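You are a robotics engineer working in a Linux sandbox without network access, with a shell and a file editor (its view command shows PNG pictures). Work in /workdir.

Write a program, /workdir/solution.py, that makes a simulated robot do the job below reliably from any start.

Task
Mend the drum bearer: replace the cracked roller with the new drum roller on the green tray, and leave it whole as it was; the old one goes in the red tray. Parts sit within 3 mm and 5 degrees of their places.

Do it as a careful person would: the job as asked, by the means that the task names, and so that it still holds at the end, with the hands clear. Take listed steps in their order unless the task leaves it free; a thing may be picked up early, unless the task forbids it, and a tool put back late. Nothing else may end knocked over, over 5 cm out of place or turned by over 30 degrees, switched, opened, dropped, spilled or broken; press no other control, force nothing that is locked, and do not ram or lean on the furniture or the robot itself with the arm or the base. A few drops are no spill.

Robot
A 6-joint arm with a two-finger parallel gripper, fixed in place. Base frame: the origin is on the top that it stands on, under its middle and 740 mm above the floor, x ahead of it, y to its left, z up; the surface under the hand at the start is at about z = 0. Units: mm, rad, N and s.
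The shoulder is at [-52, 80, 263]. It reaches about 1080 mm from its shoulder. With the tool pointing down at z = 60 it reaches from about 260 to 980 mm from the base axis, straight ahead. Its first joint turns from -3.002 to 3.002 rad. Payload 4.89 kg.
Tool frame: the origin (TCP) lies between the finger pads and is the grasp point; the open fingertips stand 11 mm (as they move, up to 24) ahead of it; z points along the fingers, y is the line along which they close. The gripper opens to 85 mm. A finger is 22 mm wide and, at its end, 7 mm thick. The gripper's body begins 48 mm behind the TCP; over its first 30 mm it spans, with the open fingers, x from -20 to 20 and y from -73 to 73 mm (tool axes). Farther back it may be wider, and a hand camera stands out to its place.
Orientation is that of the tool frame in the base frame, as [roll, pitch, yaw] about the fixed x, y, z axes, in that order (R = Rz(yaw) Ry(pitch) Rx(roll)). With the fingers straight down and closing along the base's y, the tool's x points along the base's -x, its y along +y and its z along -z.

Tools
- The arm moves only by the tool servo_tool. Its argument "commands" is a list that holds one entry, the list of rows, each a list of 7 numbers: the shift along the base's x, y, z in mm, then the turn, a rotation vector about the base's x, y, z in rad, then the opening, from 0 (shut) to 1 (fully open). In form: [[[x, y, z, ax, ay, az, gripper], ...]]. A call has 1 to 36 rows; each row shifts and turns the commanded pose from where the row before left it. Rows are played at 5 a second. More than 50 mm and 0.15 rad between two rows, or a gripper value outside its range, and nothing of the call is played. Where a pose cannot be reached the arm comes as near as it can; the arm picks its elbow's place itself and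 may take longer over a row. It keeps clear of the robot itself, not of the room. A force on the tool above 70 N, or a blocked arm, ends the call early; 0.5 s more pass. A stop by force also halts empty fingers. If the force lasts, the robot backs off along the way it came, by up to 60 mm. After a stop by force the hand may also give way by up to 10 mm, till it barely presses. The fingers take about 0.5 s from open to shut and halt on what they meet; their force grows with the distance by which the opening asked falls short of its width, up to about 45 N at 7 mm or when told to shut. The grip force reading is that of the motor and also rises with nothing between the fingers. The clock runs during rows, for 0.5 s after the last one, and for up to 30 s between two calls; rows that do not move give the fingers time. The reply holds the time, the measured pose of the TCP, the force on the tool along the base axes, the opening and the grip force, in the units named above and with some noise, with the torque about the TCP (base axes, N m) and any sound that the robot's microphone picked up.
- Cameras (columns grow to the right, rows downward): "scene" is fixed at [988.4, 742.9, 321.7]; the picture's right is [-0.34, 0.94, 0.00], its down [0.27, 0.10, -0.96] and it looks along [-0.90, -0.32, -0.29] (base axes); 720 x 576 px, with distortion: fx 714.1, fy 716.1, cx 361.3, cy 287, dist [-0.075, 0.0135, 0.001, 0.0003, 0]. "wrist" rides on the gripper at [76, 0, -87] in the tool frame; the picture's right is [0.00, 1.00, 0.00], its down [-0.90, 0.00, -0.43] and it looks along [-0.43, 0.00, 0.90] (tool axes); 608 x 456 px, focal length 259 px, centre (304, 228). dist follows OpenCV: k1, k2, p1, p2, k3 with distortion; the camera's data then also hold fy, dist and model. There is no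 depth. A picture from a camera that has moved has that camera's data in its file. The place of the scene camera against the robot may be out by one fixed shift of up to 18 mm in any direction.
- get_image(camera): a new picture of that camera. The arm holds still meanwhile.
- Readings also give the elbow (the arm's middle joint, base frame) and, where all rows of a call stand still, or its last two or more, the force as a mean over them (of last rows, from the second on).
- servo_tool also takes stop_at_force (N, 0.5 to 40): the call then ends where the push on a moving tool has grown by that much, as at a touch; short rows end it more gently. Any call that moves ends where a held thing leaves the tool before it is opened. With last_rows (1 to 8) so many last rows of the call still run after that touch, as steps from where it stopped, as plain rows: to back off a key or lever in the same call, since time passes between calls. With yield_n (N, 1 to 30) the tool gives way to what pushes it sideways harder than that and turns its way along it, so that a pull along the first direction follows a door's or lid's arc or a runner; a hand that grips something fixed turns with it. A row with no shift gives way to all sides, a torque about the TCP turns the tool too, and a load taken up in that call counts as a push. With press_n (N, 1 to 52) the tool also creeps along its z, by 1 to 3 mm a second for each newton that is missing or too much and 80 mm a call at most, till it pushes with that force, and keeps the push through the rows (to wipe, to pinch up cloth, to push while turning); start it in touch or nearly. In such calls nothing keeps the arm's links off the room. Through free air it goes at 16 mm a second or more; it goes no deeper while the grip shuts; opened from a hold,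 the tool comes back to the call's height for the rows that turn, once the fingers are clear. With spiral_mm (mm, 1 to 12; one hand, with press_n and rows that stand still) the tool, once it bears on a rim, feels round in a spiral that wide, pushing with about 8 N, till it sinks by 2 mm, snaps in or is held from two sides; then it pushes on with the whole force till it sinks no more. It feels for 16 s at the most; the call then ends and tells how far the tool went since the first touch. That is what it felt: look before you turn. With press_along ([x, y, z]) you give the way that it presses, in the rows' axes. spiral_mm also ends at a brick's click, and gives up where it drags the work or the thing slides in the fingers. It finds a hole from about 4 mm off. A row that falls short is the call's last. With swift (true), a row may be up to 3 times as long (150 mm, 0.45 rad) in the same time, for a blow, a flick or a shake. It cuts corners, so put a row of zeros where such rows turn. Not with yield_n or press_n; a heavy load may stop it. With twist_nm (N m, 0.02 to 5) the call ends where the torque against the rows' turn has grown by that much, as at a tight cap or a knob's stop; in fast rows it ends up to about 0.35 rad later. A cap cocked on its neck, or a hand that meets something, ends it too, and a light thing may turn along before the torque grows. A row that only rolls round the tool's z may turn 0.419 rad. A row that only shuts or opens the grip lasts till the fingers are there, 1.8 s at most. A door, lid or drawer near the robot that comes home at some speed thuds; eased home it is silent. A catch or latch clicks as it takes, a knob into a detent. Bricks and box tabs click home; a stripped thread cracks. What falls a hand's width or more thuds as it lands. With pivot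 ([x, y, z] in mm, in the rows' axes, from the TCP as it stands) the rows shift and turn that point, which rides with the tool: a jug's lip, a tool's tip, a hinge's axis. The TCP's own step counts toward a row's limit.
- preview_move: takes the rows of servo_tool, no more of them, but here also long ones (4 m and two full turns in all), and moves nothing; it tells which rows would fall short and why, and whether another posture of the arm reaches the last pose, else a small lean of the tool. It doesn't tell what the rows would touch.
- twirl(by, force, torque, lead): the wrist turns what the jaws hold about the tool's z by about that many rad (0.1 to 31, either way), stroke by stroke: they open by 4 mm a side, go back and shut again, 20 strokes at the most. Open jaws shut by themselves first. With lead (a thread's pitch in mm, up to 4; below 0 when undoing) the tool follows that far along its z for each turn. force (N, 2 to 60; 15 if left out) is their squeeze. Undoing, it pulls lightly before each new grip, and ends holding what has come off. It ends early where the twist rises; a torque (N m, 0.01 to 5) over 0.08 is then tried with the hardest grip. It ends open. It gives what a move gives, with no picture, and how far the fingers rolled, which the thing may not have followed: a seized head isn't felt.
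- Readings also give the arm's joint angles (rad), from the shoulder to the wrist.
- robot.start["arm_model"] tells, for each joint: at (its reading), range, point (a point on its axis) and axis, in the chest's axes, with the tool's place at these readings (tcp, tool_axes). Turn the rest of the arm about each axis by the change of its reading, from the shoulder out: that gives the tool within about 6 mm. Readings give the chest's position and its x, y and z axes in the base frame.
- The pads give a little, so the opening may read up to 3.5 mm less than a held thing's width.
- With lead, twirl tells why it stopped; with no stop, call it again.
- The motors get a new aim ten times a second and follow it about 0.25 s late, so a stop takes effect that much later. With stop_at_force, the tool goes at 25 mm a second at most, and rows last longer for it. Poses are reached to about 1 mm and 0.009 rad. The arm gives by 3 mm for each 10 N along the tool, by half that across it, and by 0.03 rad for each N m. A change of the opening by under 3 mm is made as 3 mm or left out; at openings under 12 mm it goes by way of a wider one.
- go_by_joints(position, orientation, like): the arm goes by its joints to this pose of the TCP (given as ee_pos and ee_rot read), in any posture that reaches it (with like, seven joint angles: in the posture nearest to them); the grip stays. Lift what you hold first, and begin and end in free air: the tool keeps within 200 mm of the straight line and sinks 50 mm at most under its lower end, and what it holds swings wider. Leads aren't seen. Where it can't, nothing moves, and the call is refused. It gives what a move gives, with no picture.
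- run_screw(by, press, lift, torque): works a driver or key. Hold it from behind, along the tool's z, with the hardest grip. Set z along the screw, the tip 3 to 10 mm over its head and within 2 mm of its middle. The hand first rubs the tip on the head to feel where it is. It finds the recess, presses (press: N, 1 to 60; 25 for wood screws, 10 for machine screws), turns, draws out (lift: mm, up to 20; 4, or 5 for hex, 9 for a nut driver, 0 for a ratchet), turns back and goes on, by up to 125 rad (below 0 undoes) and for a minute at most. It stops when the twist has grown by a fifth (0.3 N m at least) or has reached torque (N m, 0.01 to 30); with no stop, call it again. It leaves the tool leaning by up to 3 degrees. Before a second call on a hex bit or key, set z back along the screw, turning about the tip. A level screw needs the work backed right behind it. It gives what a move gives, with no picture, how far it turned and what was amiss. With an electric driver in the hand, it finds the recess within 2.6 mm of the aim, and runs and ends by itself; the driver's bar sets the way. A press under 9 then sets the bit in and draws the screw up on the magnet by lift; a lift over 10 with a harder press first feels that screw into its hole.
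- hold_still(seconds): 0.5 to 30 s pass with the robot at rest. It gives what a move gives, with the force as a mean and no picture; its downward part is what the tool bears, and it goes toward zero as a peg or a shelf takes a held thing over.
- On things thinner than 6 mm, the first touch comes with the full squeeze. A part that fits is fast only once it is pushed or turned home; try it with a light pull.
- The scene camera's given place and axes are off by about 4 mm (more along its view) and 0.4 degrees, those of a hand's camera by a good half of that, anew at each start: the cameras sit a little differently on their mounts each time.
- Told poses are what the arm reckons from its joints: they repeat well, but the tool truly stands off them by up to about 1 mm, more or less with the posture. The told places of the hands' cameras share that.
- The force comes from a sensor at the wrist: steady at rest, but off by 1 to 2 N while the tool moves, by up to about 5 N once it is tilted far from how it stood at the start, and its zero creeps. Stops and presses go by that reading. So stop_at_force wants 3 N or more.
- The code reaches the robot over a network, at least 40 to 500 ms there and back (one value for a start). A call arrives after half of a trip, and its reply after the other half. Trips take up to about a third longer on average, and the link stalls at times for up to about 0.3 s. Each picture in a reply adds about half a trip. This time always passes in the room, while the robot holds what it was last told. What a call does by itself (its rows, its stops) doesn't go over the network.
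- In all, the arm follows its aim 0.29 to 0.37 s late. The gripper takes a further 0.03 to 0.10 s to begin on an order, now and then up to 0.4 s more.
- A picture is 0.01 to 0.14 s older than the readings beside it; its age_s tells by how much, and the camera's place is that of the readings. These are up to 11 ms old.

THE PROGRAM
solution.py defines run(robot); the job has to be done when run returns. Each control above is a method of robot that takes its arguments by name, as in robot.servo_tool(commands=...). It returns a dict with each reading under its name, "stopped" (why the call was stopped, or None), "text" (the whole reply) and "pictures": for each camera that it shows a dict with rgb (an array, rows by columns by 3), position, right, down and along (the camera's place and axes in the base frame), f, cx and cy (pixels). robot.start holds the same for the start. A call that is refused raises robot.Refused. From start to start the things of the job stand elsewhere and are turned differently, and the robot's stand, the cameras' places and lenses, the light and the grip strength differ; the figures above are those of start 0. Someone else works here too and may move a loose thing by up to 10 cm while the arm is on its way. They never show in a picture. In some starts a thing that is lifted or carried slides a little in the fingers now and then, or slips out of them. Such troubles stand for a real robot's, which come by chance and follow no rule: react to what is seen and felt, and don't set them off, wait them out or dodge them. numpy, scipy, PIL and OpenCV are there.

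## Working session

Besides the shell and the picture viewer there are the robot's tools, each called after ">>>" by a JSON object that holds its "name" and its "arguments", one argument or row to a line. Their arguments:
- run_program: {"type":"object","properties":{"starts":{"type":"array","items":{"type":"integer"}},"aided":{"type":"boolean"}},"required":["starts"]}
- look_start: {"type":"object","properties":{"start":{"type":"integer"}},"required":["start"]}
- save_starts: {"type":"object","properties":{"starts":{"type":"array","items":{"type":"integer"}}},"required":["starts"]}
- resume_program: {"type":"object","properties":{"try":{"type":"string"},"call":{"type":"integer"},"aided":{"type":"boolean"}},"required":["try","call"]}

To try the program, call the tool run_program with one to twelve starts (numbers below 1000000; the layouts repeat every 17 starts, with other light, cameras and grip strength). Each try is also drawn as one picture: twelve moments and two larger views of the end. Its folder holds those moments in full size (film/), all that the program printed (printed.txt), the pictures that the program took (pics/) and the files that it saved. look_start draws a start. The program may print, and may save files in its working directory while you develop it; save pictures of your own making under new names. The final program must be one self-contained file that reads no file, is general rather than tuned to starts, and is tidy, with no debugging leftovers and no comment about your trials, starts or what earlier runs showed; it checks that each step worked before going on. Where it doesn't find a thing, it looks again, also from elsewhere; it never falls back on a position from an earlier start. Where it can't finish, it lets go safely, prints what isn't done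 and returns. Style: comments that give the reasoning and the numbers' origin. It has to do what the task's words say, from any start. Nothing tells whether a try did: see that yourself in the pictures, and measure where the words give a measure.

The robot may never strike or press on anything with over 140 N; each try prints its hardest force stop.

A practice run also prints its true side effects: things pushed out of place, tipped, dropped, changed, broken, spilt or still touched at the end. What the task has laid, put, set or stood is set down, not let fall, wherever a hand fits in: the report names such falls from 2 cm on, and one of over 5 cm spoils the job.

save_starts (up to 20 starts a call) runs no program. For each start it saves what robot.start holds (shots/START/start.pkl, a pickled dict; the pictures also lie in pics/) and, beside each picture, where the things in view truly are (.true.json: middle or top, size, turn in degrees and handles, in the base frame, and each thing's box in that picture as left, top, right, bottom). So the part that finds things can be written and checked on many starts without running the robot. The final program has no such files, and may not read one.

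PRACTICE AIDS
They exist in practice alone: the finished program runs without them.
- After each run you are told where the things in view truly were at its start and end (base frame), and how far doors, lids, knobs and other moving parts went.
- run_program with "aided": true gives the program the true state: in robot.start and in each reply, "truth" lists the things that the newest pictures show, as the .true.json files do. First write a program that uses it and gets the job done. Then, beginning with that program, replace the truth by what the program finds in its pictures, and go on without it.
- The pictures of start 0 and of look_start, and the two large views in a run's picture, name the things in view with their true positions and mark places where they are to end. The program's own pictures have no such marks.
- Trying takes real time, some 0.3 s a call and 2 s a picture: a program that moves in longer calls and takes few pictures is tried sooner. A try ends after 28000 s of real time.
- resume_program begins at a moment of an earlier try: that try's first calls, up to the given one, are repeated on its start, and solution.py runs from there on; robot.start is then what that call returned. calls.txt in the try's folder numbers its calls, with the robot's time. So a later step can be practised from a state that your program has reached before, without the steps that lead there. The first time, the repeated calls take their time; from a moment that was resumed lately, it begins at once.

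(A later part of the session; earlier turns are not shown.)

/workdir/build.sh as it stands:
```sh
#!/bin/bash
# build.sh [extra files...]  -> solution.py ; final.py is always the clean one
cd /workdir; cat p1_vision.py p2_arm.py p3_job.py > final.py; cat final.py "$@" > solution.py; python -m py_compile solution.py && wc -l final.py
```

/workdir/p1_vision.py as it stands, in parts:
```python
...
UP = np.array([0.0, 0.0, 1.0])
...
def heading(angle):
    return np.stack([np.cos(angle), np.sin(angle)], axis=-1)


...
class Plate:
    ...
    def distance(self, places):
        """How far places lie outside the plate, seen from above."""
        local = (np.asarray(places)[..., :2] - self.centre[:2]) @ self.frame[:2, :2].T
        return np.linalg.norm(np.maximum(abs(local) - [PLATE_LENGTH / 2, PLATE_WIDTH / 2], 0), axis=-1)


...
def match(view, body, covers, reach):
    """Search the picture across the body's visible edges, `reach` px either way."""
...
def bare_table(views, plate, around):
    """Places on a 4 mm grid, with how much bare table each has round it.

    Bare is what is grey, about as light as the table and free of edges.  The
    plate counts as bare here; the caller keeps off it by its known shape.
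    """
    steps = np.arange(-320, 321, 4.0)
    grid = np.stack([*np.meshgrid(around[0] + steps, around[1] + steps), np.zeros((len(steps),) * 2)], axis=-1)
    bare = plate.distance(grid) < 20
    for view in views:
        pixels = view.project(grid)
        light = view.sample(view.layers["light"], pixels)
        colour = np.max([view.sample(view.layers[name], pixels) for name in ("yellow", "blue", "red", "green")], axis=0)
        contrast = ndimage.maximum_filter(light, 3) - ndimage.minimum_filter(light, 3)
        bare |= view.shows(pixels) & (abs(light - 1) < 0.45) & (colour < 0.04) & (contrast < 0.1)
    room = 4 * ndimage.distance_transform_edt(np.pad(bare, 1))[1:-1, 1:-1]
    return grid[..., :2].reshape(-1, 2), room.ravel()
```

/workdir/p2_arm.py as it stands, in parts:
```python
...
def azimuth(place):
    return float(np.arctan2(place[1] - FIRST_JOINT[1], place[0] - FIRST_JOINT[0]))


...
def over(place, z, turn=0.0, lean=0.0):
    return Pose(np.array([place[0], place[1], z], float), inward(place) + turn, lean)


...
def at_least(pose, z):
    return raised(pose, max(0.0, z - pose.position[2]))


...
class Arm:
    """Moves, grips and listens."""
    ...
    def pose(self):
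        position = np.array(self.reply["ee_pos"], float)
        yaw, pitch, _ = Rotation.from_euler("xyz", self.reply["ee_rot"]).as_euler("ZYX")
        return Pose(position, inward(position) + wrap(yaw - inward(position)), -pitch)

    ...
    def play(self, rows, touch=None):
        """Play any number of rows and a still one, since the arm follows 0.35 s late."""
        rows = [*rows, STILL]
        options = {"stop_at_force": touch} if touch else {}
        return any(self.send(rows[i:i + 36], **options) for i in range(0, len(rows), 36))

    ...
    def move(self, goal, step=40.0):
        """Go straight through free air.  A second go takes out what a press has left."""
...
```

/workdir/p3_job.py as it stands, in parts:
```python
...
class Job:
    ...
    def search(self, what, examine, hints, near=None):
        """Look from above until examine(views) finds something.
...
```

View /workdir/v/m.png

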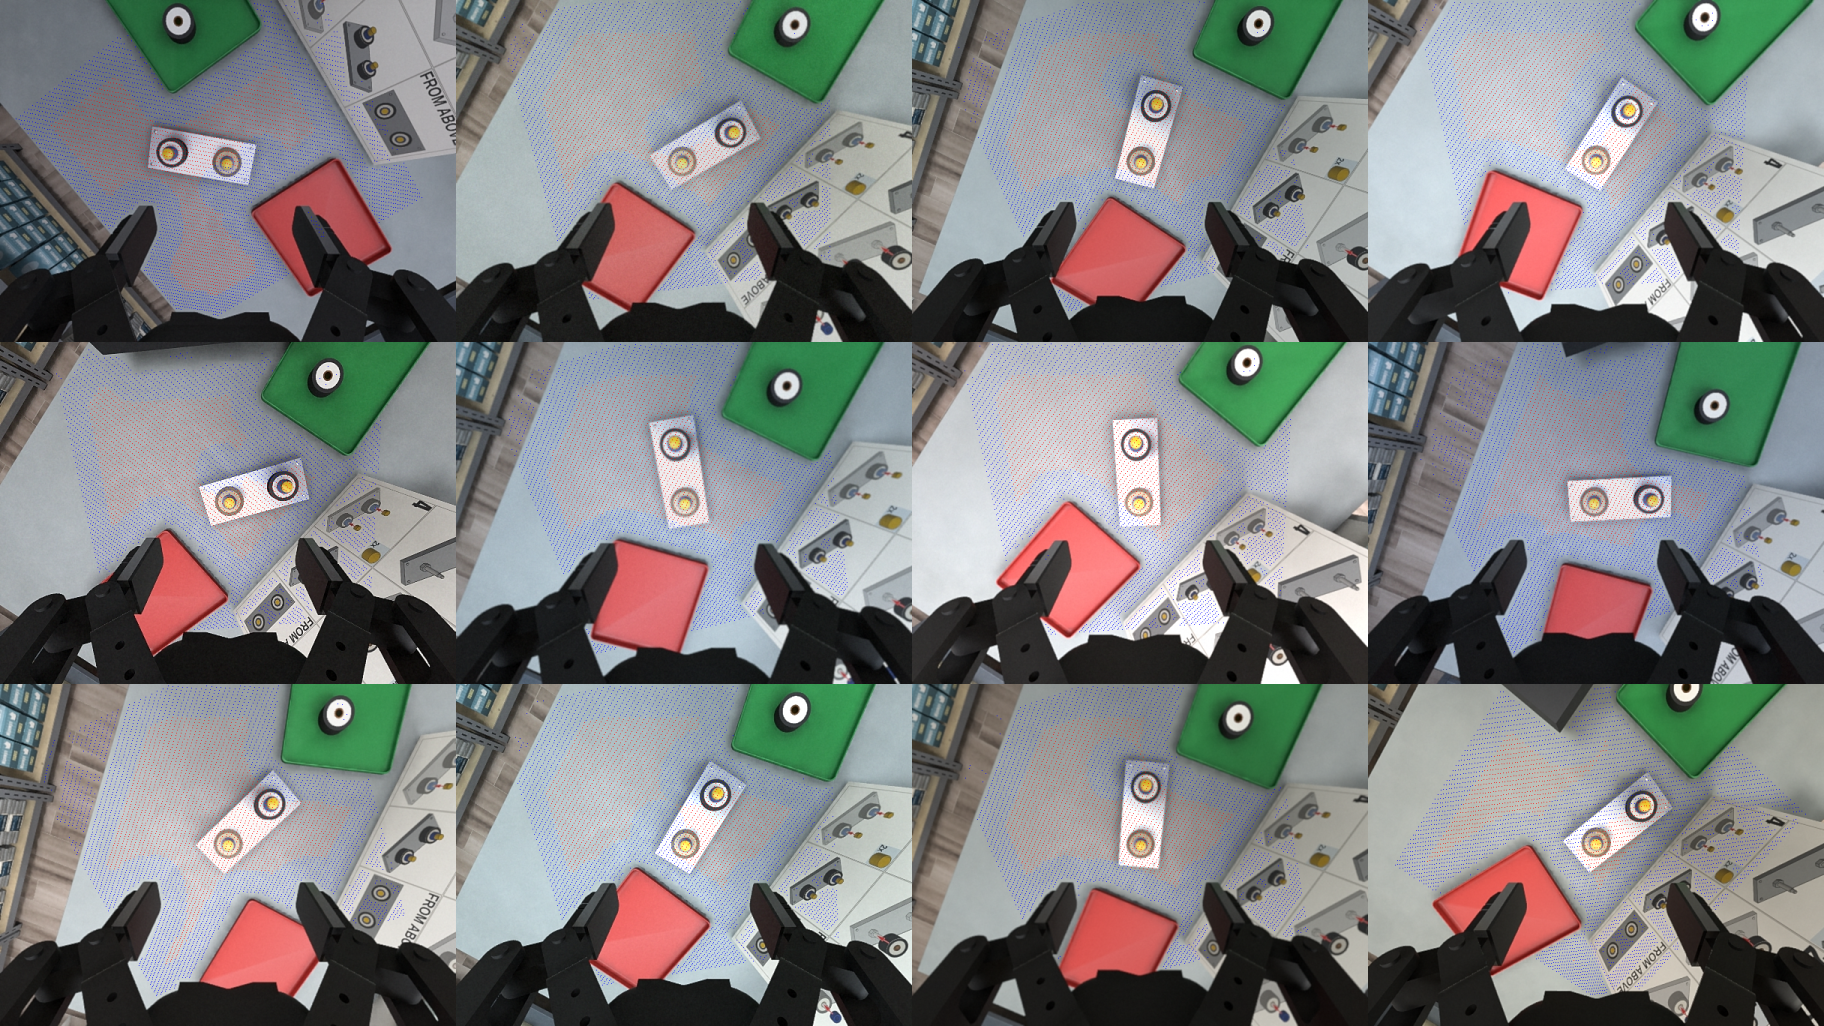

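```bash
cd /workdir; python - <<'E'
s=open('p1_vision.py').read()
s=s.replace("bare = plate.distance(grid) < 20","bare = plate.distance(grid) < 30")
open('p1_vision.py','w').write(s)
E
./build.sh dbg.py
```

```text
1170 final.py
```

>>> {"name": "run_program", "arguments": {
  "starts": [3]
}}

```text
start 3: the program ran to its end; ended at 271 s after 207 calls; force stops 0; side effects: none; picture: runs/014_start3/film.png
truly, at the start (base frame, mm): drum bearer middle [73.0, 440.0, 32.0], turned 23.0 degrees; drum roller middle [23.0, 418.0, 34.0], turned 23.0 degrees; thrust collar middle [23.0, 418.0, 50.0], turned 23.0 degrees; drum roller middle [-116.0, 241.0, 15.0], turned 55.0 degrees; thrust collar middle [124.0, 461.0, 50.0], turned 23.0 degrees; axle cap middle [23.0, 418.0, 62.0], turned 23.0 degrees; axle cap middle [124.0, 461.0, 62.0], turned 23.0 degrees; cracked roller middle [124.0, 461.0, 34.0], turned 23.0 degrees; bearer scrap top [283.0, 656.0, 4.0], turned 47.0 degrees; red tray middle [283.0, 656.0, 10.0], turned 47.0 degrees
truly, at the end (base frame, mm): drum bearer middle [73.0, 440.0, 32.0], turned 23.0 degrees; drum roller middle [23.0, 418.0, 34.0], turned 23.0 degrees; thrust collar middle [23.0, 418.0, 50.0], turned 23.0 degrees; drum roller middle [124.0, 461.0, 34.0], turned 11.0 degrees; thrust collar middle [124.0, 461.0, 50.0], turned 27.0 degrees; axle cap middle [23.0, 418.0, 62.0], turned 23.0 degrees; axle cap middle [124.0, 461.0, 62.0], turned 15.0 degrees; cracked roller middle [246.0, 631.0, 15.0], turned 15.0 degrees; bearer scrap top [283.0, 656.0, 4.0], turned 47.0 degrees; bearer leaflet middle [-119.0, 615.0, 133.0], turned 42.0 degrees; red tray middle [283.0, 656.0, 10.0], turned 47.0 degrees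; green tray middle [-155.0, 219.0, 7.0], turned 55.0 degrees
Done: take off the axle cap.
Done: take off the thrust collar.
Done: lay the cracked roller in the red tray.
Done: fit the new roller.
Done: fit the thrust collar.
The axle cap: it is no longer where it was; trying again.
Done: snap on the axle cap.
calls 207 time 270.7
```

```bash
cd /workdir; cut -c1-190 runs/014_start3/log.txt | sed -n '1,75p;200,330p' | sed 's/\[-\?3\.1[0-9]*, -\?0\.0[0-9]*, /[/'
```

```text
1 picture scene
2 move<climb<look_from_above 1.4 [237.7, 390.0, 319.9] [3.141] F [0.2, 1.0, 0.0] w 85.3
4 move<look_from_above<search 5.0 [91.0, 458.8, 319.4] [3.141, -0.26, -1.642] F [1.6, 0.0, -0.4] w 85.3
5 picture wrist
7 move<look_from_above<search 6.8 [-19.3, 453.1, 320.4] [-3.14, -0.262, -1.395] F [1.5, 0.5, -1.2] w 85.3
8 picture wrist
    sight_bearer (array([127.14, 462.24]), array([ 25.77, 419.53])) 2.0s
9 move<come_down<calibrate 10.7 [127.8, 462.2, 320.3] [-3.141, -0.259, -1.712] F [1.1, 0.2, -0.3] w 85.3
10 move<come_down<calibrate 12.8 [126.8, 462.3, 114.7] [-3.141, -0.259, -1.712] F [0.9, 0.0, 0.5] w 85.3
12 move<look_from<calibrate 14.2 [127.3, 462.0, 110.3] [-3.142, -0.437, -1.721] F [1.5, 0.4, -0.2] w 85.3
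13 picture wrist
15 move<look_from<calibrate 17.8 [126.8, 462.1, 110.3] [-0.414] F [0.0, 0.1, -0.1] w 85.3
16 picture wrist
18 move<look_from<calibrate 23.4 [126.8, 462.1, 109.9] [-3.016] F [-0.2, 0.4, -0.2] w 85.3
19 picture wrist
    mount [ 1.52 -1.44 -0.67  0.   -0.   -0.  ] [124.02 461.17] [ 22.3  418.65]
    fit_part new roller [-116.51  241.87   15.51] tilt 1.1 under 3.9 d [3.46 0.41 0.51] s 1.00 0.0s
    fit_part new roller [ 22.29 418.84  33.53] tilt 1.2 under 21.9 d [ 6.58  1.38 18.53] s 1.00 0.0s
    fit_part new roller [-116.51  241.87   15.5 ] tilt 1.1 under 3.9 d [2.8  1.44 0.5 ] s 1.00 0.0s
    measure new roller [-116.51  241.87   15.51] tilt 1.1 under 3.9 0.1s
21 move<look_from<look_closely 28.5 [126.8, 462.3, 99.6] [-0.916] F [0.8, -0.4, 0.1] w 85.3
22 picture wrist
23 move<look_from<look_closely 31.0 [127.1, 462.2, 99.5] [-1.711] F [0.2, 0.2, -0.2] w 85.3
24 picture wrist
    fit_bearer daxle [-0.11  0.13] dtwin [0.16 0.14] s 0.85 0.1s
    fit_part axle cap [123.92 461.63  61.42] tilt 0.7 under 55.0 d [-3.22 -0.61  0.07] s 0.96 0.0s
    fit_part axle cap [123.92 461.64  61.42] tilt 0.7 under 54.9 d [-0.1   0.47  0.07] s 0.96 0.0s
    fit_part axle cap [ 21.77 418.96  61.32] tilt 6.7 under 53.8 d [ 39.87 -14.43  50.97] s 0.98 0.0s
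    measure axle cap [123.92 461.64  61.42] tilt 0.7 under 54.9 0.1s
    grasp_pose turn 0.00 lean 0.00 0.0s
27 move<pick<bring 33.4 [124.3, 461.9, 100.2] [-1.71] F [0.3, 0.6, -0.2] w 35.6
28 move<pick<bring 34.5 [123.2, 461.8, 101.2] [-1.71] F [0.8, -0.3, -0.9] w 35.6
29 picture wrist
    fit_part axle cap [124.02 461.23  61.37] tilt 0.6 under 54.9 d [ 0.1  -0.4  -0.05] s 0.96 0.0s
    grasp_pose turn 0.00 lean 0.00 0.0s
30 ease_down<pick<bring 36.4 [124.0, 460.9, 88.2] [-1.703] F [0.5, -0.2, -0.5] w 35.6
31 ease_down<pick<bring 37.7 [123.7, 462.0, 82.9] [-1.711] F [0.5, -0.2, -0.6] w 35.6
32 ease_down<pick<bring 38.9 [124.9, 460.8, 81.0] [-1.711] F [-0.1, 0.2, -0.3] w 35.6
33 set_fingers<pick<bring 40.2 [124.9, 460.8, 81.0] [-1.711] F [-0.36, -0.17, -0.2] w 22.8
34 pull_cap<pick<bring 43.0 [124.6, 460.7, 88.7] [-1.709] F [0.0, -0.19, -1.01] w 19.6 heard: pop
35 shift<pick<bring 44.4 [124.5, 460.5, 93.4] [-1.709] F [0.2, 0.6, -0.2] w 19.6
36 move<pick<bring 45.5 [124.6, 460.6, 106.0] [-1.709] F [-0.2, 0.6, -0.3] w 19.6
37 move<lay<bring 47.0 [166.6, 370.1, 106.2] [-1.854] F [-0.8, -0.3, -0.6] w 19.6
38 move<lay<bring 48.6 [167.7, 370.5, 50.4] [-1.854] F [0.3, 0.1, 0.1] w 19.6
39 shift<lay<bring 52.1 [167.9, 370.8, 25.8] [-1.854] F [0.1, -0.2, 0.7] w 19.6 stopped in row 15:
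40 set_fingers<release<lay 53.9 [168.0, 370.8, 25.7] [-1.854] F [0.3, -0.06, 0.05] w 35.6
41 move<release<lay 55.6 [167.7, 369.5, 99.9] [-1.854] F [0.4, -0.4, -0.7] w 35.6
43 move<look_from<look_closely 58.0 [166.8, 370.4, 99.9] [-1.049] F [0.2, -0.1, -0.5] w 85.3
44 picture wrist
45 move<look_from<look_closely 60.5 [166.8, 370.4, 99.7] [-1.852] F [0.7, 0.0, -0.3] w 85.3
46 picture wrist
    fit_part axle cap [167.67 370.84   6.33] tilt 0.9 under -0.2 d [ 0.53  0.59 -0.02] s 0.96 0.0s
    fit_part axle cap [167.67 370.82   6.36] tilt 0.9 under -0.1 d [ 0.61  0.62 -3.99] s 0.97 0.0s
    fit_part axle cap [ 19.95 421.6   59.67] tilt 0.9 under 53.2 d [ 49.87 -50.14  49.32] s 0.83 0.0s
    fit_part axle cap [167.67 370.82   6.36] tilt 0.9 under -0.1 d [ 0.73 -0.07 -3.99] s 0.97 0.0s
    measure axle cap [167.67 370.82   6.36] tilt 0.9 under -0.1 0.1s
48 move<look_from<look_closely 63.4 [127.1, 462.5, 99.5] [-0.916] F [0.3, -0.2, -1.9] w 85.3
49 picture wrist
50 move<look_from<look_closely 65.9 [127.2, 462.5, 101.0] [-1.718] F [0.6, 0.5, -0.3] w 85.3
51 picture wrist
    fit_bearer daxle [0.07 0.06] dtwin [0.3  0.17] s 0.89 0.1s
    fit_part thrust collar [124.18 461.11  50.57] tilt 2.8 under 44.9 d [-2.96 -1.14  0.57] s 1.00 0.0s
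    fit_part thrust collar [124.18 461.11  50.57] tilt 2.7 under 44.9 d [ 0.16 -0.06  0.57] s 1.00 0.0s
    measure thrust collar [124.18 461.11  50.57] tilt 2.8 under 44.9 0.1s
    grasp_pose turn 0.00 lean 0.00 0.0s
54 move<pick<bring 67.5 [124.1, 461.5, 99.7] [-1.707] F [0.6, 0.6, -0.1] w 44.0
55 move<pick<bring 68.6 [124.5, 460.5, 90.6] [-1.707] F [0.2, -0.3, -0.5] w 44.0
56 picture wrist
    fit_part thrust collar [124.28 460.88  50.56] tilt 2.8 under 44.9 d [ 0.1  -0.22 -0.01] s 1.00 0.0s
    grasp_pose turn 0.00 lean 0.00 0.0s
57 ease_down<pick<bring 70.5 [124.0, 461.5, 77.2] [-1.707] F [0.3, 0.2, 0.3] w 44.0
58 ease_down<pick<bring 71.6 [124.0, 460.8, 73.1] [-1.716] F [0.5, 0.6, -0.3] w 44.0
59 ease_down<pick<bring 72.8 [124.0, 460.8, 71.3] [-1.705] F [0.8, 0.8, -0.1] w 44.0
60 set_fingers<pick<bring 74.1 [124.0, 460.8, 71.3] [-1.705] F [0.43, 0.71, -0.11] w 30.8
61 pick<bring<park 75.8 [124.0, 460.7, 71.3] [-1.705] F [0.37, 0.5, 0.02] w 28.0
150 ease_down<slide_on<bring 196.7 [123.6, 461.1, 92.9] [-1.705] F [0.7, 0.0, 0.1] w 28.0
151 shift<slide_on<bring 198.8 [123.5, 461.1, 82.2] [-1.709] F [-0.1, 0.2, -0.6] w 28.0 stopped in row 8: 
152 slide_on<bring<mount_part 204.0 [124.3, 460.2, 72.3] [-1.714] F [-0.21, -2.23, 6.0] w 28.0 the tool went since the first touch: [0.9, -0.9, -10.0] stopped in row 2: it sank
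153 set_fingers<release<slide_on 205.3 [124.3, 460.2, 72.3] [-1.714] F [-0.03, 0.42, 0.11] w 44.0
154 move<release<slide_on 206.7 [124.4, 460.2, 99.8] [-1.714] F [0.4, 0.2, -0.3] w 44.0
156 move<look_from<look_closely 209.1 [124.3, 462.3, 99.7] [-0.909] F [-0.3, 0.3, 0.4] w 85.3
157 picture wrist
158 move<look_from<look_closely 211.6 [123.0, 462.1, 99.5] [-1.703] F [0.0, -0.1, 0.0] w 85.3
159 picture wrist
    fit_bearer daxle [ 0.51 -0.69] dtwin [0.14 0.17] s 0.90 0.1s
    fit_part thrust collar [124.48 461.53  50.48] tilt 3.0 under 44.8 d [ 1.   -0.76  0.48] s 1.00 0.0s
    fit_part thrust collar [124.48 461.53  50.48] tilt 3.0 under 44.8 d [ 1.   -0.76  0.48] s 1.00 0.0s
    fit_part thrust collar [124.4  461.81  50.05] tilt 36.2 under 37.7 d [ 15.09 -19.    41.05] s 0.94 0.0s
    measure thrust collar [124.48 461.53  50.48] tilt 3.0 under 44.8 0.1s
161 move<look_from<look_closely 214.3 [167.2, 371.5, 100.4] [-1.056] F [-0.6, 0.1, -0.7] w 85.3
162 picture wrist
163 move<look_from<look_closely 216.8 [167.8, 370.8, 100.2] [-1.853] F [-0.4, 0.5, -0.6] w 85.3
164 picture wrist
    fit_part axle cap [167.74 370.53   6.77] tilt 1.0 under 0.2 d [ 0.07 -0.29  0.41] s 0.96 0.0s
    fit_part axle cap [167.74 370.53   6.78] tilt 1.0 under 0.3 d [ 0.76  0.25 -3.57] s 0.96 0.0s
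    fit_part axle cap [ 19.77 421.76  59.17] tilt 1.8 under 52.5 d [ 49.29 -49.06  48.82] s 0.92 0.0s
    fit_part axle cap [167.74 370.53   6.78] tilt 1.0 under 0.3 d [ 0.68 -0.18 -3.57] s 0.96 0.0s
    measure axle cap [167.74 370.53   6.77] tilt 1.0 under 0.2 0.1s
    grasp_pose turn 0.00 lean 0.00 0.0s
166 move<pick<bring 218.9 [167.9, 370.1, 99.9] [-1.853] F [-0.1, 0.5, 0.2] w 36.0
167 move<pick<bring 220.4 [167.3, 370.6, 46.4] [-1.854] F [0.2, 0.4, 0.1] w 36.0
168 picture wrist
    fit_part axle cap [167.74 370.53   6.77] tilt 1.0 under 0.2 d [0. 0. 0.] s 0.00 0.0s
169 set_fingers<release<recover 221.9 [167.3, 370.5, 46.4] [-1.854] F [0.22, 0.49, 0.17] w 51.9
170 move<release<recover 223.4 [168.1, 370.3, 100.3] [-1.854] F [0.9, -0.2, -1.7] w 51.9
171 recover<bring<mount_part 225.8 [168.1, 370.3, 100.2] [-1.854] F [0.86, 0.03, -1.47] w 51.9
173 move<look_from<look_closely 228.2 [167.3, 370.3, 100.0] [-1.052] F [0.2, -0.6, -0.6] w 85.3
174 picture wrist
175 move<look_from<look_closely 230.7 [167.3, 370.4, 99.9] [-1.855] F [0.5, 0.2, -0.6] w 85.3
176 picture wrist
    fit_part axle cap [112.39 355.95   6.79] tilt 1.3 under 0.2 d [ 0.51  0.25 -3.56] s 0.96 0.0s
    fit_part axle cap [ 20.55 421.1   59.87] tilt 0.4 under 53.5 d [ 49.87 -49.78  49.52] s 0.89 0.0s
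    fit_part axle cap [112.39 355.95   6.79] tilt 1.3 under 0.2 d [ 0.39 -0.22 -3.56] s 0.96 0.0s
    measure axle cap [112.39 355.95   6.79] tilt 1.3 under 0.2 0.1s
178 move<look_from<look_closely 233.6 [112.4, 356.1, 99.7] [-0.916] F [0.3, -0.6, -0.4] w 85.3
179 picture wrist
180 move<look_from<look_closely 236.1 [112.6, 356.0, 99.6] [-1.719] F [0.0, -0.3, -1.1] w 85.3
181 picture wrist
    fit_part axle cap [112.1  356.     6.29] tilt 0.7 under -0.2 d [-0.29  0.05 -0.5 ] s 0.97 0.0s
    fit_part axle cap [ 15.28 425.8   55.67] tilt 5.9 under 48.3 d [ 51.93 -45.9   45.32] s 0.90 0.0s
    fit_part axle cap [112.1 356.    6.3] tilt 0.7 under -0.2 d [ 0.64  0.58 -4.05] s 0.97 0.0s
    fit_part axle cap [112.1 356.    6.3] tilt 0.7 under -0.2 d [ 0.65  0.08 -4.05] s 0.97 0.0s
    measure axle cap [112.1  356.     6.29] tilt 0.7 under -0.2 0.1s
    grasp_pose turn 0.00 lean 0.00 0.0s
183 move<pick<bring 237.5 [112.0, 356.1, 100.2] [-1.719] F [0.3, 0.2, -0.5] w 36.0
184 move<pick<bring 239.1 [112.2, 355.7, 46.0] [-1.71] F [-0.4, 0.8, -0.2] w 36.0
185 picture wrist
    fit_part axle cap [112.43 355.68   6.23] tilt 0.7 under -0.2 d [ 0.33 -0.32 -0.06] s 1.00 0.0s
    grasp_pose turn 0.00 lean 0.00 0.0s
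186 ease_down<pick<bring 241.0 [112.1, 356.0, 32.5] [-1.719] F [-0.4, -0.2, -0.6] w 36.0
187 ease_down<pick<bring 242.1 [113.0, 355.9, 28.9] [-1.719] F [-0.2, 0.2, -0.8] w 36.0
188 ease_down<pick<bring 243.2 [112.1, 355.4, 25.0] [-1.719] F [0.5, -0.2, -0.3] w 36.0
189 set_fingers<pick<bring 244.6 [112.1, 355.4, 24.9] [-1.711] F [0.06, -0.41, -0.53] w 23.2
190 pick<bring<mount_part 246.3 [112.1, 355.4, 25.0] [-1.711] F [0.02, -0.42, -0.41] w 19.6
191 move<pick<bring 248.3 [112.2, 355.5, 105.7] [-1.711] F [-0.6, 0.9, -0.1] w 19.6
192 move<line_up<slide_on 249.8 [123.7, 462.5, 104.4] [-1.71] F [0.3, 0.1, 0.2] w 19.6
193 picture wrist
    fit_held d [ 0.11  1.15 -1.79] y 0.05 tilt -1.6 s 0.84 0.0s
    fit_bearer daxle [ 0.46 -0.89] dtwin [0.07 0.04] s 0.92 0.0s
194 ease_down<slide_on<bring 251.4 [123.8, 462.3, 99.4] [-1.71] F [-0.1, -1.0, 0.1] w 19.6
195 ease_down<slide_on<bring 252.7 [123.3, 461.2, 95.3] [-1.71] F [-0.2, -0.5, -0.1] w 19.6
196 ease_down<slide_on<bring 253.8 [123.1, 462.6, 91.8] [-1.702] F [0.2, -0.1, 0.0] w 19.6
197 shift<slide_on<bring 255.4 [123.0, 462.5, 88.6] [-1.702] F [0.2, -0.1, 0.7] w 19.6 stopped in row 5: 
198 slide_on<bring<mount_part 259.9 [124.6, 460.9, 80.4] [-1.702] F [-0.02, -1.27, 6.16] w 19.6 the tool went since the first touch: [1.4, -1.6, -8.3] heard: snap stopped in r
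199 shift<snap_cap<slide_on 261.0 [124.5, 460.9, 80.4] [-1.702] F [0.9, 0.9, -6.8] w 19.6
200 set_fingers<release<slide_on 262.8 [124.5, 460.9, 80.4] [-1.702] F [0.97, 0.1, -0.9] w 35.1
201 move<release<slide_on 263.9 [124.1, 460.9, 102.0] [-1.702] F [0.3, 0.6, -0.1] w 35.1
203 move<look_from<look_closely 266.3 [123.5, 462.6, 99.7] [-0.909] F [0.3, 0.8, -1.1] w 84.8
204 picture wrist
205 move<look_from<look_closely 268.8 [123.5, 462.6, 99.5] [-1.703] F [0.5, 0.1, -0.7] w 84.8
206 picture wrist
    fit_bearer daxle [ 0.35 -0.99] dtwin [-0.05 -0.07] s 0.85 0.1s
    fit_part axle cap [124.1  461.08  62.06] tilt 0.4 under 55.6 d [ 0.63 -1.21  0.71] s 0.96 0.0s
    fit_part axle cap [124.1  461.08  62.06] tilt 0.4 under 55.6 d [ 0.63 -1.21  0.71] s 0.96 0.0s
    fit_part axle cap [ 22.09 418.78  61.57] tilt 8.4 under 53.8 d [ 39.13 -14.34  51.22] s 0.95 0.0s
    measure axle cap [124.1  461.08  62.06] tilt 0.4 under 55.6 0.1s
207 move<do<run 270.7 [123.7, 461.4, 201.2] [-3.14, -0.262, -1.709] F [0.6, 1.0, -0.3] w 84.8
```

View /workdir/runs/014_start3/film.png

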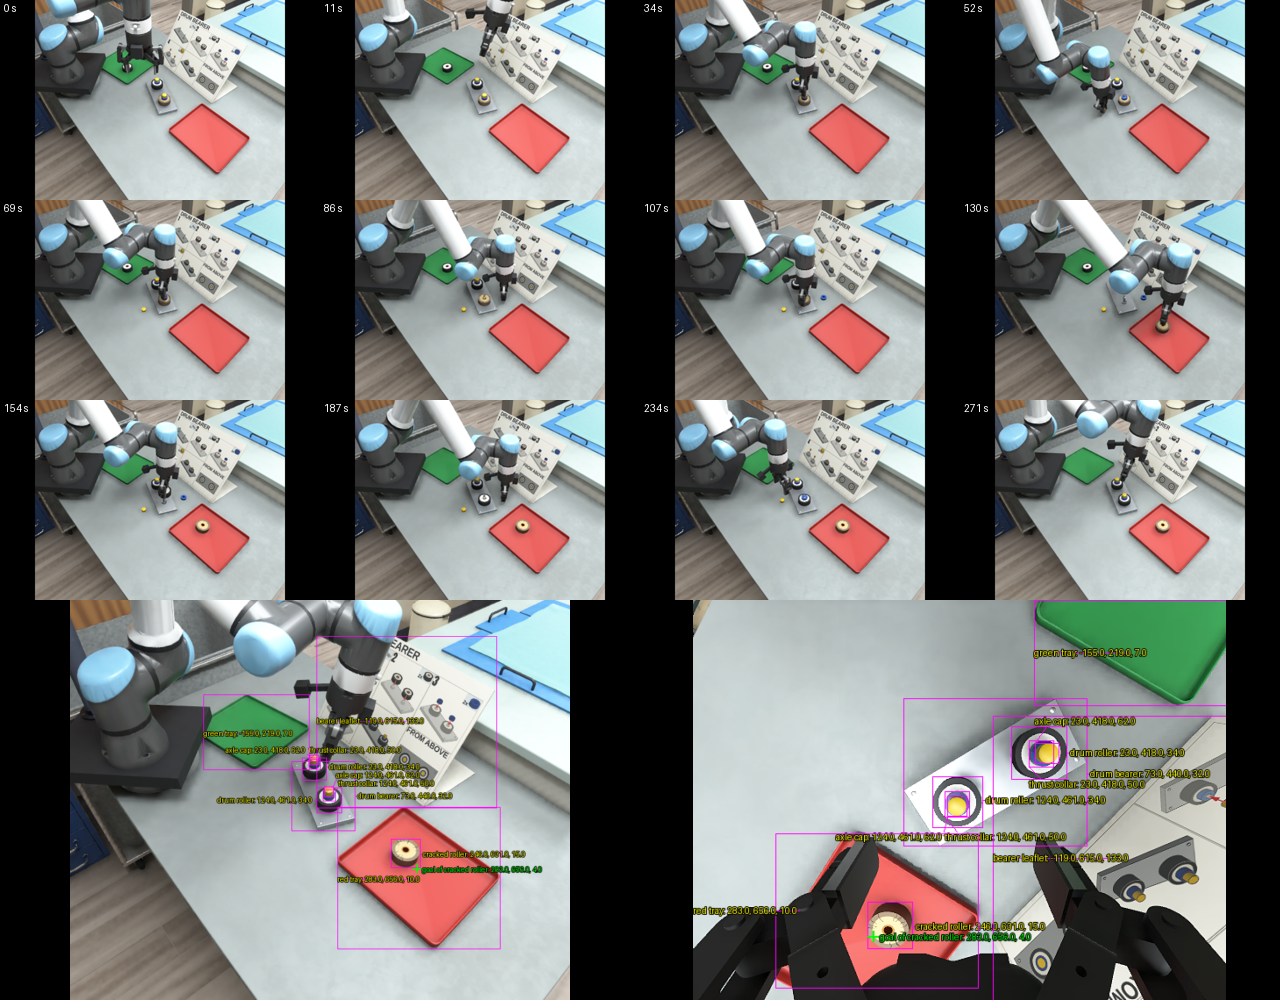

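```bash
cd /workdir
grep -v "fit_part\|picture\|look_from\|grasp_pose" runs/014_start3/log.txt | sed -n '42,105p' | cut -c1-170 | sed 's/\[-\?3\.1[0-9]*, -\?0\.0[0-9]*, /[/'
python - <<'E'
import re,glob,numpy as np,ast
E=[]
for f in glob.glob('/workdir/runs/013_*/log.txt'):
    L=[l for l in open(f) if re.match(r'\d+ (down|fit) ',l)]
    es=[np.array(ast.literal_eval(re.search(r' e (\[.*?\])',l).group(1))) for l in L]
    for i in range(0,len(es)-3,4): E.append([np.hypot(*es[i][:2]),*[np.hypot(*(es[i+k]-es[i+k-1])[:2]) for k in (1,2,3)]])
E=np.array(E); print(len(E),np.percentile(E,[50,75,90,100],axis=0))
E
```

```text
80 move<pick<bring 100.0 [124.0, 460.6, 100.5] [-1.704] F [0.3, 0.3, -0.9] w 74.3
81 move<pick<bring 101.4 [124.2, 460.4, 71.8] [-1.712] F [1.4, -0.1, 0.4] w 74.3
83 ease_down<pick<bring 103.5 [124.2, 461.8, 53.7] [-1.703] F [0.2, 0.1, -0.4] w 74.3
84 ease_down<pick<bring 104.8 [124.5, 460.6, 49.3] [-1.712] F [0.0, -0.3, 0.3] w 74.3
85 ease_down<pick<bring 105.9 [123.7, 461.3, 46.8] [-1.712] F [0.6, 0.1, 0.3] w 74.3
86 set_fingers<pick<bring 107.3 [123.7, 461.2, 46.8] [-1.712] F [0.54, 0.28, 0.34] w 61.2
87 pick<bring<scrap_old_roller 109.5 [123.9, 461.3, 47.0] [-1.712] F [0.62, -0.15, 0.25] w 57.3
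88 shift<pick<bring 112.6 [123.8, 460.9, 90.5] [-1.712] F [0.4, -0.4, -0.6] w 57.3
89 move<pick<bring 113.7 [123.7, 460.9, 104.3] [-1.712] F [0.2, -0.2, -1.0] w 57.3
90 move<lay_in_red_tray<bring 115.9 [245.6, 632.9, 103.5] [-1.857] F [0.6, -0.3, -1.0] w 57.3
    fit_held d [-0.26 -0.4  -0.15] y 0.14 tilt 0.1 s 0.86 0.0s
92 move<lay<lay_in_red_tray 117.2 [245.5, 632.9, 103.6] [-1.857] F [0.7, -0.6, -1.1] w 57.3
93 move<lay<lay_in_red_tray 118.7 [245.7, 631.4, 51.3] [-1.857] F [1.0, 0.2, -0.4] w 57.3
94 shift<lay<lay_in_red_tray 122.2 [245.9, 631.7, 28.1] [-1.857] F [0.4, -1.3, 0.6] w 57.3 stopped in row 14:
95 set_fingers<release<lay 123.6 [245.9, 631.7, 28.1] [-1.857] F [0.07, -1.02, 0.16] w 73.6
96 move<release<lay 125.3 [245.8, 631.5, 99.8] [-1.857] F [-0.2, 0.8, -1.2] w 73.6
    measure cracked roller [245.6  631.44  15.2 ] tilt 0.3 under 4.1 0.1s
    measure new roller [-116.11  241.38   15.2 ] tilt 0.7 under 3.8 0.1s
108 move<pick<bring 138.5 [-115.9, 242.0, 100.0] [-0.939] F [0.5, 0.8, -0.4] w 74.3
109 move<pick<bring 140.0 [-115.9, 241.0, 53.4] [-0.948] F [0.4, 0.3, 0.0] w 74.3
111 ease_down<pick<bring 142.1 [-115.8, 240.9, 34.3] [-0.939] F [-0.2, -0.1, -0.6] w 74.3
112 ease_down<pick<bring 143.3 [-115.9, 240.9, 31.0] [-0.937] F [-0.1, 0.2, -1.1] w 74.3
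113 ease_down<pick<bring 144.4 [-116.1, 241.9, 27.9] [-0.939] F [0.4, -0.3, 0.0] w 74.3
114 set_fingers<pick<bring 145.8 [-116.2, 241.0, 27.8] [-0.939] F [0.29, -0.46, 0.34] w 61.2
115 pick<bring<mount_part 147.5 [-116.4, 241.6, 28.0] [-0.937] F [0.24, -0.66, 0.99] w 58.0
116 move<pick<bring 149.2 [-116.1, 241.0, 103.4] [-0.939] F [0.2, -0.2, -1.5] w 58.0
117 move<line_up<slide_on 152.0 [123.6, 463.2, 102.8] [-1.707] F [0.2, -0.2, -1.7] w 58.0
    fit_held d [-0.27  0.06 -0.24] y 0.27 tilt -0.0 s 0.80 0.0s
    fit_bearer daxle [-0.12  0.08] dtwin [-0.12  0.08] s 0.91 0.0s
119 ease_down<slide_on<bring 153.5 [123.4, 462.0, 98.2] [-1.707] F [0.5, 0.4, -1.1] w 58.0
120 ease_down<slide_on<bring 154.8 [123.5, 462.0, 93.4] [-1.707] F [-0.1, -0.5, -0.5] w 58.0
121 ease_down<slide_on<bring 156.0 [124.1, 462.6, 90.1] [-1.707] F [0.0, 0.3, -1.4] w 58.0
122 shift<slide_on<bring 158.3 [124.0, 462.7, 79.0] [-1.707] F [0.7, -0.7, 0.0] w 58.0 stopped in row 9: 
123 slide_on<bring<mount_part 165.5 [124.1, 461.4, 47.0] [-1.707] F [0.31, -1.46, 3.68] w 58.0 the tool went since the first touch: [-0.1, -1.1, -31.9] stopp
124 set_fingers<release<slide_on 166.8 [124.1, 461.4, 46.9] [-1.707] F [0.27, -0.22, 0.37] w 74.1
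125 move<release<slide_on 168.3 [123.7, 461.2, 100.0] [-1.707] F [0.7, -0.1, -0.2] w 74.1
    fit_bearer daxle [ 0.05 -0.06] dtwin [ 0.05 -0.06] s 0.85 0.1s
    measure new roller [123.88 461.38  34.3 ] tilt 0.6 under 23.0 0.1s
    measure thrust collar [ 75.53 550.45   6.65] tilt 1.5 under 1.3 0.1s
137 move<pick<bring 180.8 [75.4, 550.2, 100.3] [-1.599] F [-0.2, 1.1, -0.4] w 44.4
138 move<pick<bring 182.4 [75.6, 550.9, 46.2] [-1.599] F [0.2, 0.4, -0.2] w 44.4
140 ease_down<pick<bring 184.3 [75.6, 549.7, 33.1] [-1.599] F [0.1, 0.1, -0.6] w 44.4
141 ease_down<pick<bring 185.4 [75.5, 551.0, 30.3] [-1.599] F [0.0, 0.9, -0.3] w 44.4
142 ease_down<pick<bring 186.5 [74.5, 549.8, 27.2] [-1.599] F [-0.2, -0.2, 0.2] w 44.4
143 set_fingers<pick<bring 187.9 [74.5, 549.8, 27.2] [-1.599] F [-0.08, -0.26, 0.13] w 31.2
144 pick<bring<mount_part 189.6 [74.5, 549.9, 27.2] [-1.599] F [-0.12, -0.22, 0.14] w 28.0
145 move<pick<bring 191.3 [75.0, 549.4, 105.7] [-1.599] F [-0.1, -0.1, -0.6] w 28.0
146 move<line_up<slide_on 192.9 [123.2, 461.5, 105.8] [-1.705] F [0.1, 0.2, -0.6] w 28.0
    fit_held d [-0.39  0.67 -1.49] y 0.47 tilt -2.0 s 0.89 0.0s
    fit_bearer daxle [ 0.25 -0.88] dtwin [-0.09 -0.08] s 0.89 0.0s
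148 ease_down<slide_on<bring 194.4 [124.2, 462.1, 99.6] [-1.705] F [0.2, -0.4, -0.8] w 28.0
149 ease_down<slide_on<bring 195.6 [123.5, 461.1, 96.2] [-1.705] F [0.7, 0.0, -0.7] w 28.0
150 ease_down<slide_on<bring 196.7 [123.6, 461.1, 92.9] [-1.705] F [0.7, 0.0, 0.1] w 28.0
151 shift<slide_on<bring 198.8 [123.5, 461.1, 82.2] [-1.709] F [-0.1, 0.2, -0.6] w 28.0 stopped in row 8: 
152 slide_on<bring<mount_part 204.0 [124.3, 460.2, 72.3] [-1.714] F [-0.21, -2.23, 6.0] w 28.0 the tool went since the first touch: [0.9, -0.9, -10.0] stopp
153 set_fingers<release<slide_on 205.3 [124.3, 460.2, 72.3] [-1.714] F [-0.03, 0.42, 0.11] w 44.0
154 move<release<slide_on 206.7 [124.4, 460.2, 99.8] [-1.714] F [0.4, 0.2, -0.3] w 44.0
    fit_bearer daxle [ 0.51 -0.69] dtwin [0.14 0.17] s 0.90 0.1s
    measure thrust collar [124.48 461.53  50.48] tilt 3.0 under 44.8 0.1s
    measure axle cap [167.74 370.53   6.77] tilt 1.0 under 0.2 0.1s
166 move<pick<bring 218.9 [167.9, 370.1, 99.9] [-1.853] F [-0.1, 0.5, 0.2] w 36.0
167 move<pick<bring 220.4 [167.3, 370.6, 46.4] [-1.854] F [0.2, 0.4, 0.1] w 36.0
169 set_fingers<release<recover 221.9 [167.3, 370.5, 46.4] [-1.854] F [0.22, 0.49, 0.17] w 51.9
170 move<release<recover 223.4 [168.1, 370.3, 100.3] [-1.854] F [0.9, -0.2, -1.7] w 51.9
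95 [[0.5        0.4472136  0.5        0.50990195]
 [0.76157731 0.64031242 0.70710678 0.72801099]
 [1.03780875 0.80622577 0.87841646 0.86023253]
 [1.62788206 1.17046999 1.20415946 1.20415946]]
```

```bash
cd /workdir; cat > x1.py <<'E'
def run(robot):
    a=Arm(robot); np.set_printoptions(precision=2,suppress=True)
    a.move(at_least(a.pose,320)); a.move(over([124,461],320,lean=.26)); a.move(over([124,461],120))
    p0=a.pose.position; t=np.append(heading(azimuth(p0)+np.pi/2),0); r=np.append(heading(azimuth(p0)),0)
    q0=np.array(a.reply['joint angles']); c=np.zeros(3); out=[]
    def st(d):
        nonlocal c
        c=c+d; a.play([[*d,0,0,0]]); e=a.pose.position-p0
        out.append('%.1f,%.1f,%.0f>%.1f,%.1f,%.1f %s'%(c@t,c@r,c[2],e@t,e@r,e[2],np.round((np.array(a.reply['joint angles'])-q0)*1000).astype(int)[[0,1,3,4,5,6]].tolist()))
    for s in [.3]*8+[-.3]*8: st(t*s)
    for s in [.3]*6+[-.3]*6: st(r*s)
    for s in range(8): st(-2*UP)
    print('\n'.join(out))
E
./build.sh x1.py
```

```text
1170 final.py
```

>>> {"name": "run_program", "arguments": {
  "starts": [3],
  "aided": true
}}

```text
start 3: the program ran to its end; ended at 48 s after 39 calls; force stops 0; side effects: none; picture: runs/015_start3/film.png
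truly, at the start (base frame, mm): drum bearer middle [73.0, 440.0, 32.0], turned 23.0 degrees; drum roller middle [23.0, 418.0, 34.0], turned 23.0 degrees; thrust collar middle [23.0, 418.0, 50.0], turned 23.0 degrees; drum roller middle [-116.0, 241.0, 15.0], turned 55.0 degrees; thrust collar middle [124.0, 461.0, 50.0], turned 23.0 degrees; axle cap middle [23.0, 418.0, 62.0], turned 23.0 degrees; axle cap middle [124.0, 461.0, 62.0], turned 23.0 degrees; cracked roller middle [124.0, 461.0, 34.0], turned 23.0 degrees; bearer scrap top [283.0, 656.0, 4.0], turned 47.0 degrees; red tray middle [283.0, 656.0, 10.0], turned 47.0 degrees
truly, at the end (base frame, mm): drum bearer middle [73.0, 440.0, 32.0], turned 23.0 degrees; drum roller middle [23.0, 418.0, 34.0], turned 23.0 degrees; thrust collar middle [23.0, 418.0, 50.0], turned 23.0 degrees; drum roller middle [-116.0, 241.0, 15.0], turned 55.0 degrees; thrust collar middle [124.0, 461.0, 50.0], turned 23.0 degrees; axle cap middle [23.0, 418.0, 62.0], turned 23.0 degrees; axle cap middle [124.0, 461.0, 62.0], turned 23.0 degrees; cracked roller middle [124.0, 461.0, 34.0], turned 23.0 degrees; bearer scrap top [283.0, 656.0, 4.0], turned 47.0 degrees; red tray middle [283.0, 656.0, 10.0], turned 47.0 degrees; bearer leaflet middle [-119.0, 615.0, 133.0], turned 42.0 degrees; green tray middle [-155.0, 219.0, 7.0], turned 55.0 degrees
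0.3,0.0,0>-0.0,-0.1,0.0 [0, 0, 0, 0, 0, 0]
0.6,0.0,0>-0.0,-0.1,0.0 [0, 0, 0, 0, 0, 0]
0.9,0.0,0>0.8,-0.3,0.1 [1, -2, 1, 0, 0, 2]
1.2,0.0,0>0.8,-0.3,0.1 [1, -2, 1, 0, 0, 2]
1.5,0.0,0>0.8,-0.3,0.1 [1, -2, 1, 0, 0, 2]
1.8,0.0,0>0.8,-0.3,0.1 [1, -2, 1, 0, 0, 2]
2.1,0.0,0>1.8,-0.6,0.2 [3, -2, 1, 1, 0, 3]
2.4,0.0,0>1.8,-0.6,0.1 [3, -2, 1, 1, 0, 3]
2.1,0.0,0>1.8,-0.6,0.1 [3, -2, 1, 1, 0, 3]
1.8,0.0,0>1.8,-0.6,0.1 [3, -2, 1, 1, 0, 3]
1.5,0.0,0>0.9,-0.3,0.1 [1, 0, 1, 0, 0, 2]
1.2,0.0,0>0.9,-0.3,0.1 [1, 0, 1, 1, 0, 2]
0.9,0.0,0>0.9,-0.3,0.1 [1, 0, 1, 1, 0, 2]
0.6,0.0,0>-0.1,-0.1,0.2 [0, 0, 0, 0, 0, 0]
0.3,0.0,0>-0.1,-0.1,0.2 [0, 0, 0, 0, 0, 0]
0.0,0.0,0>-0.1,-0.1,0.2 [0, 0, 0, 0, 0, 0]
0.0,0.3,0>-0.1,-0.1,0.2 [0, 0, 0, 0, 0, 0]
0.0,0.6,0>-0.1,-0.1,0.2 [0, 0, 0, 0, 0, 0]
0.0,0.9,0>-0.1,-0.1,0.2 [0, 0, 0, 0, 0, 0]
0.0,1.2,0>0.1,0.9,0.1 [1, 2, -2, 0, 0, 2]
0.0,1.5,0>0.1,0.9,0.1 [1, 2, -2, 0, 0, 2]
0.0,1.8,0>0.1,0.9,0.1 [1, 2, -2, 0, 0, 2]
0.0,1.5,0>0.1,0.9,0.1 [1, 2, -2, 0, 0, 2]
0.0,1.2,0>0.1,0.9,0.1 [1, 2, -2, 0, 0, 2]
0.0,0.9,0>0.1,0.9,0.1 [1, 2, -2, 0, 0, 2]
0.0,0.6,0>-0.2,0.0,-0.1 [0, 0, 0, 1, 0, 0]
0.0,0.3,0>-0.2,0.1,-0.1 [0, 0, 0, 1, 0, 0]
0.0,0.0,0>-0.2,0.1,-0.1 [0, 0, 0, 1, 0, 0]
0.0,0.0,-2>-0.1,0.0,-1.9 [0, 5, 1, 7, 0, 0]
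0.0,0.0,-4>-0.1,-0.2,-4.2 [0, 10, 3, 14, 0, 0]
0.0,0.0,-6>0.0,0.2,-6.2 [0, 16, 5, 21, 0, 0]
0.0,0.0,-8>-0.1,-0.1,-8.2 [0, 21, 6, 27, 0, 0]
0.0,0.0,-10>-0.4,-0.9,-10.6 [-2, 24, 10, 34, 0, -2]
0.0,0.0,-12>-0.3,-0.8,-12.6 [0, 29, 12, 40, 0, -2]
0.0,0.0,-14>-0.4,-0.9,-13.5 [0, 31, 12, 45, 0, -2]
0.0,0.0,-16>-0.5,-0.9,-15.8 [0, 36, 13, 50, 0, -2]
```

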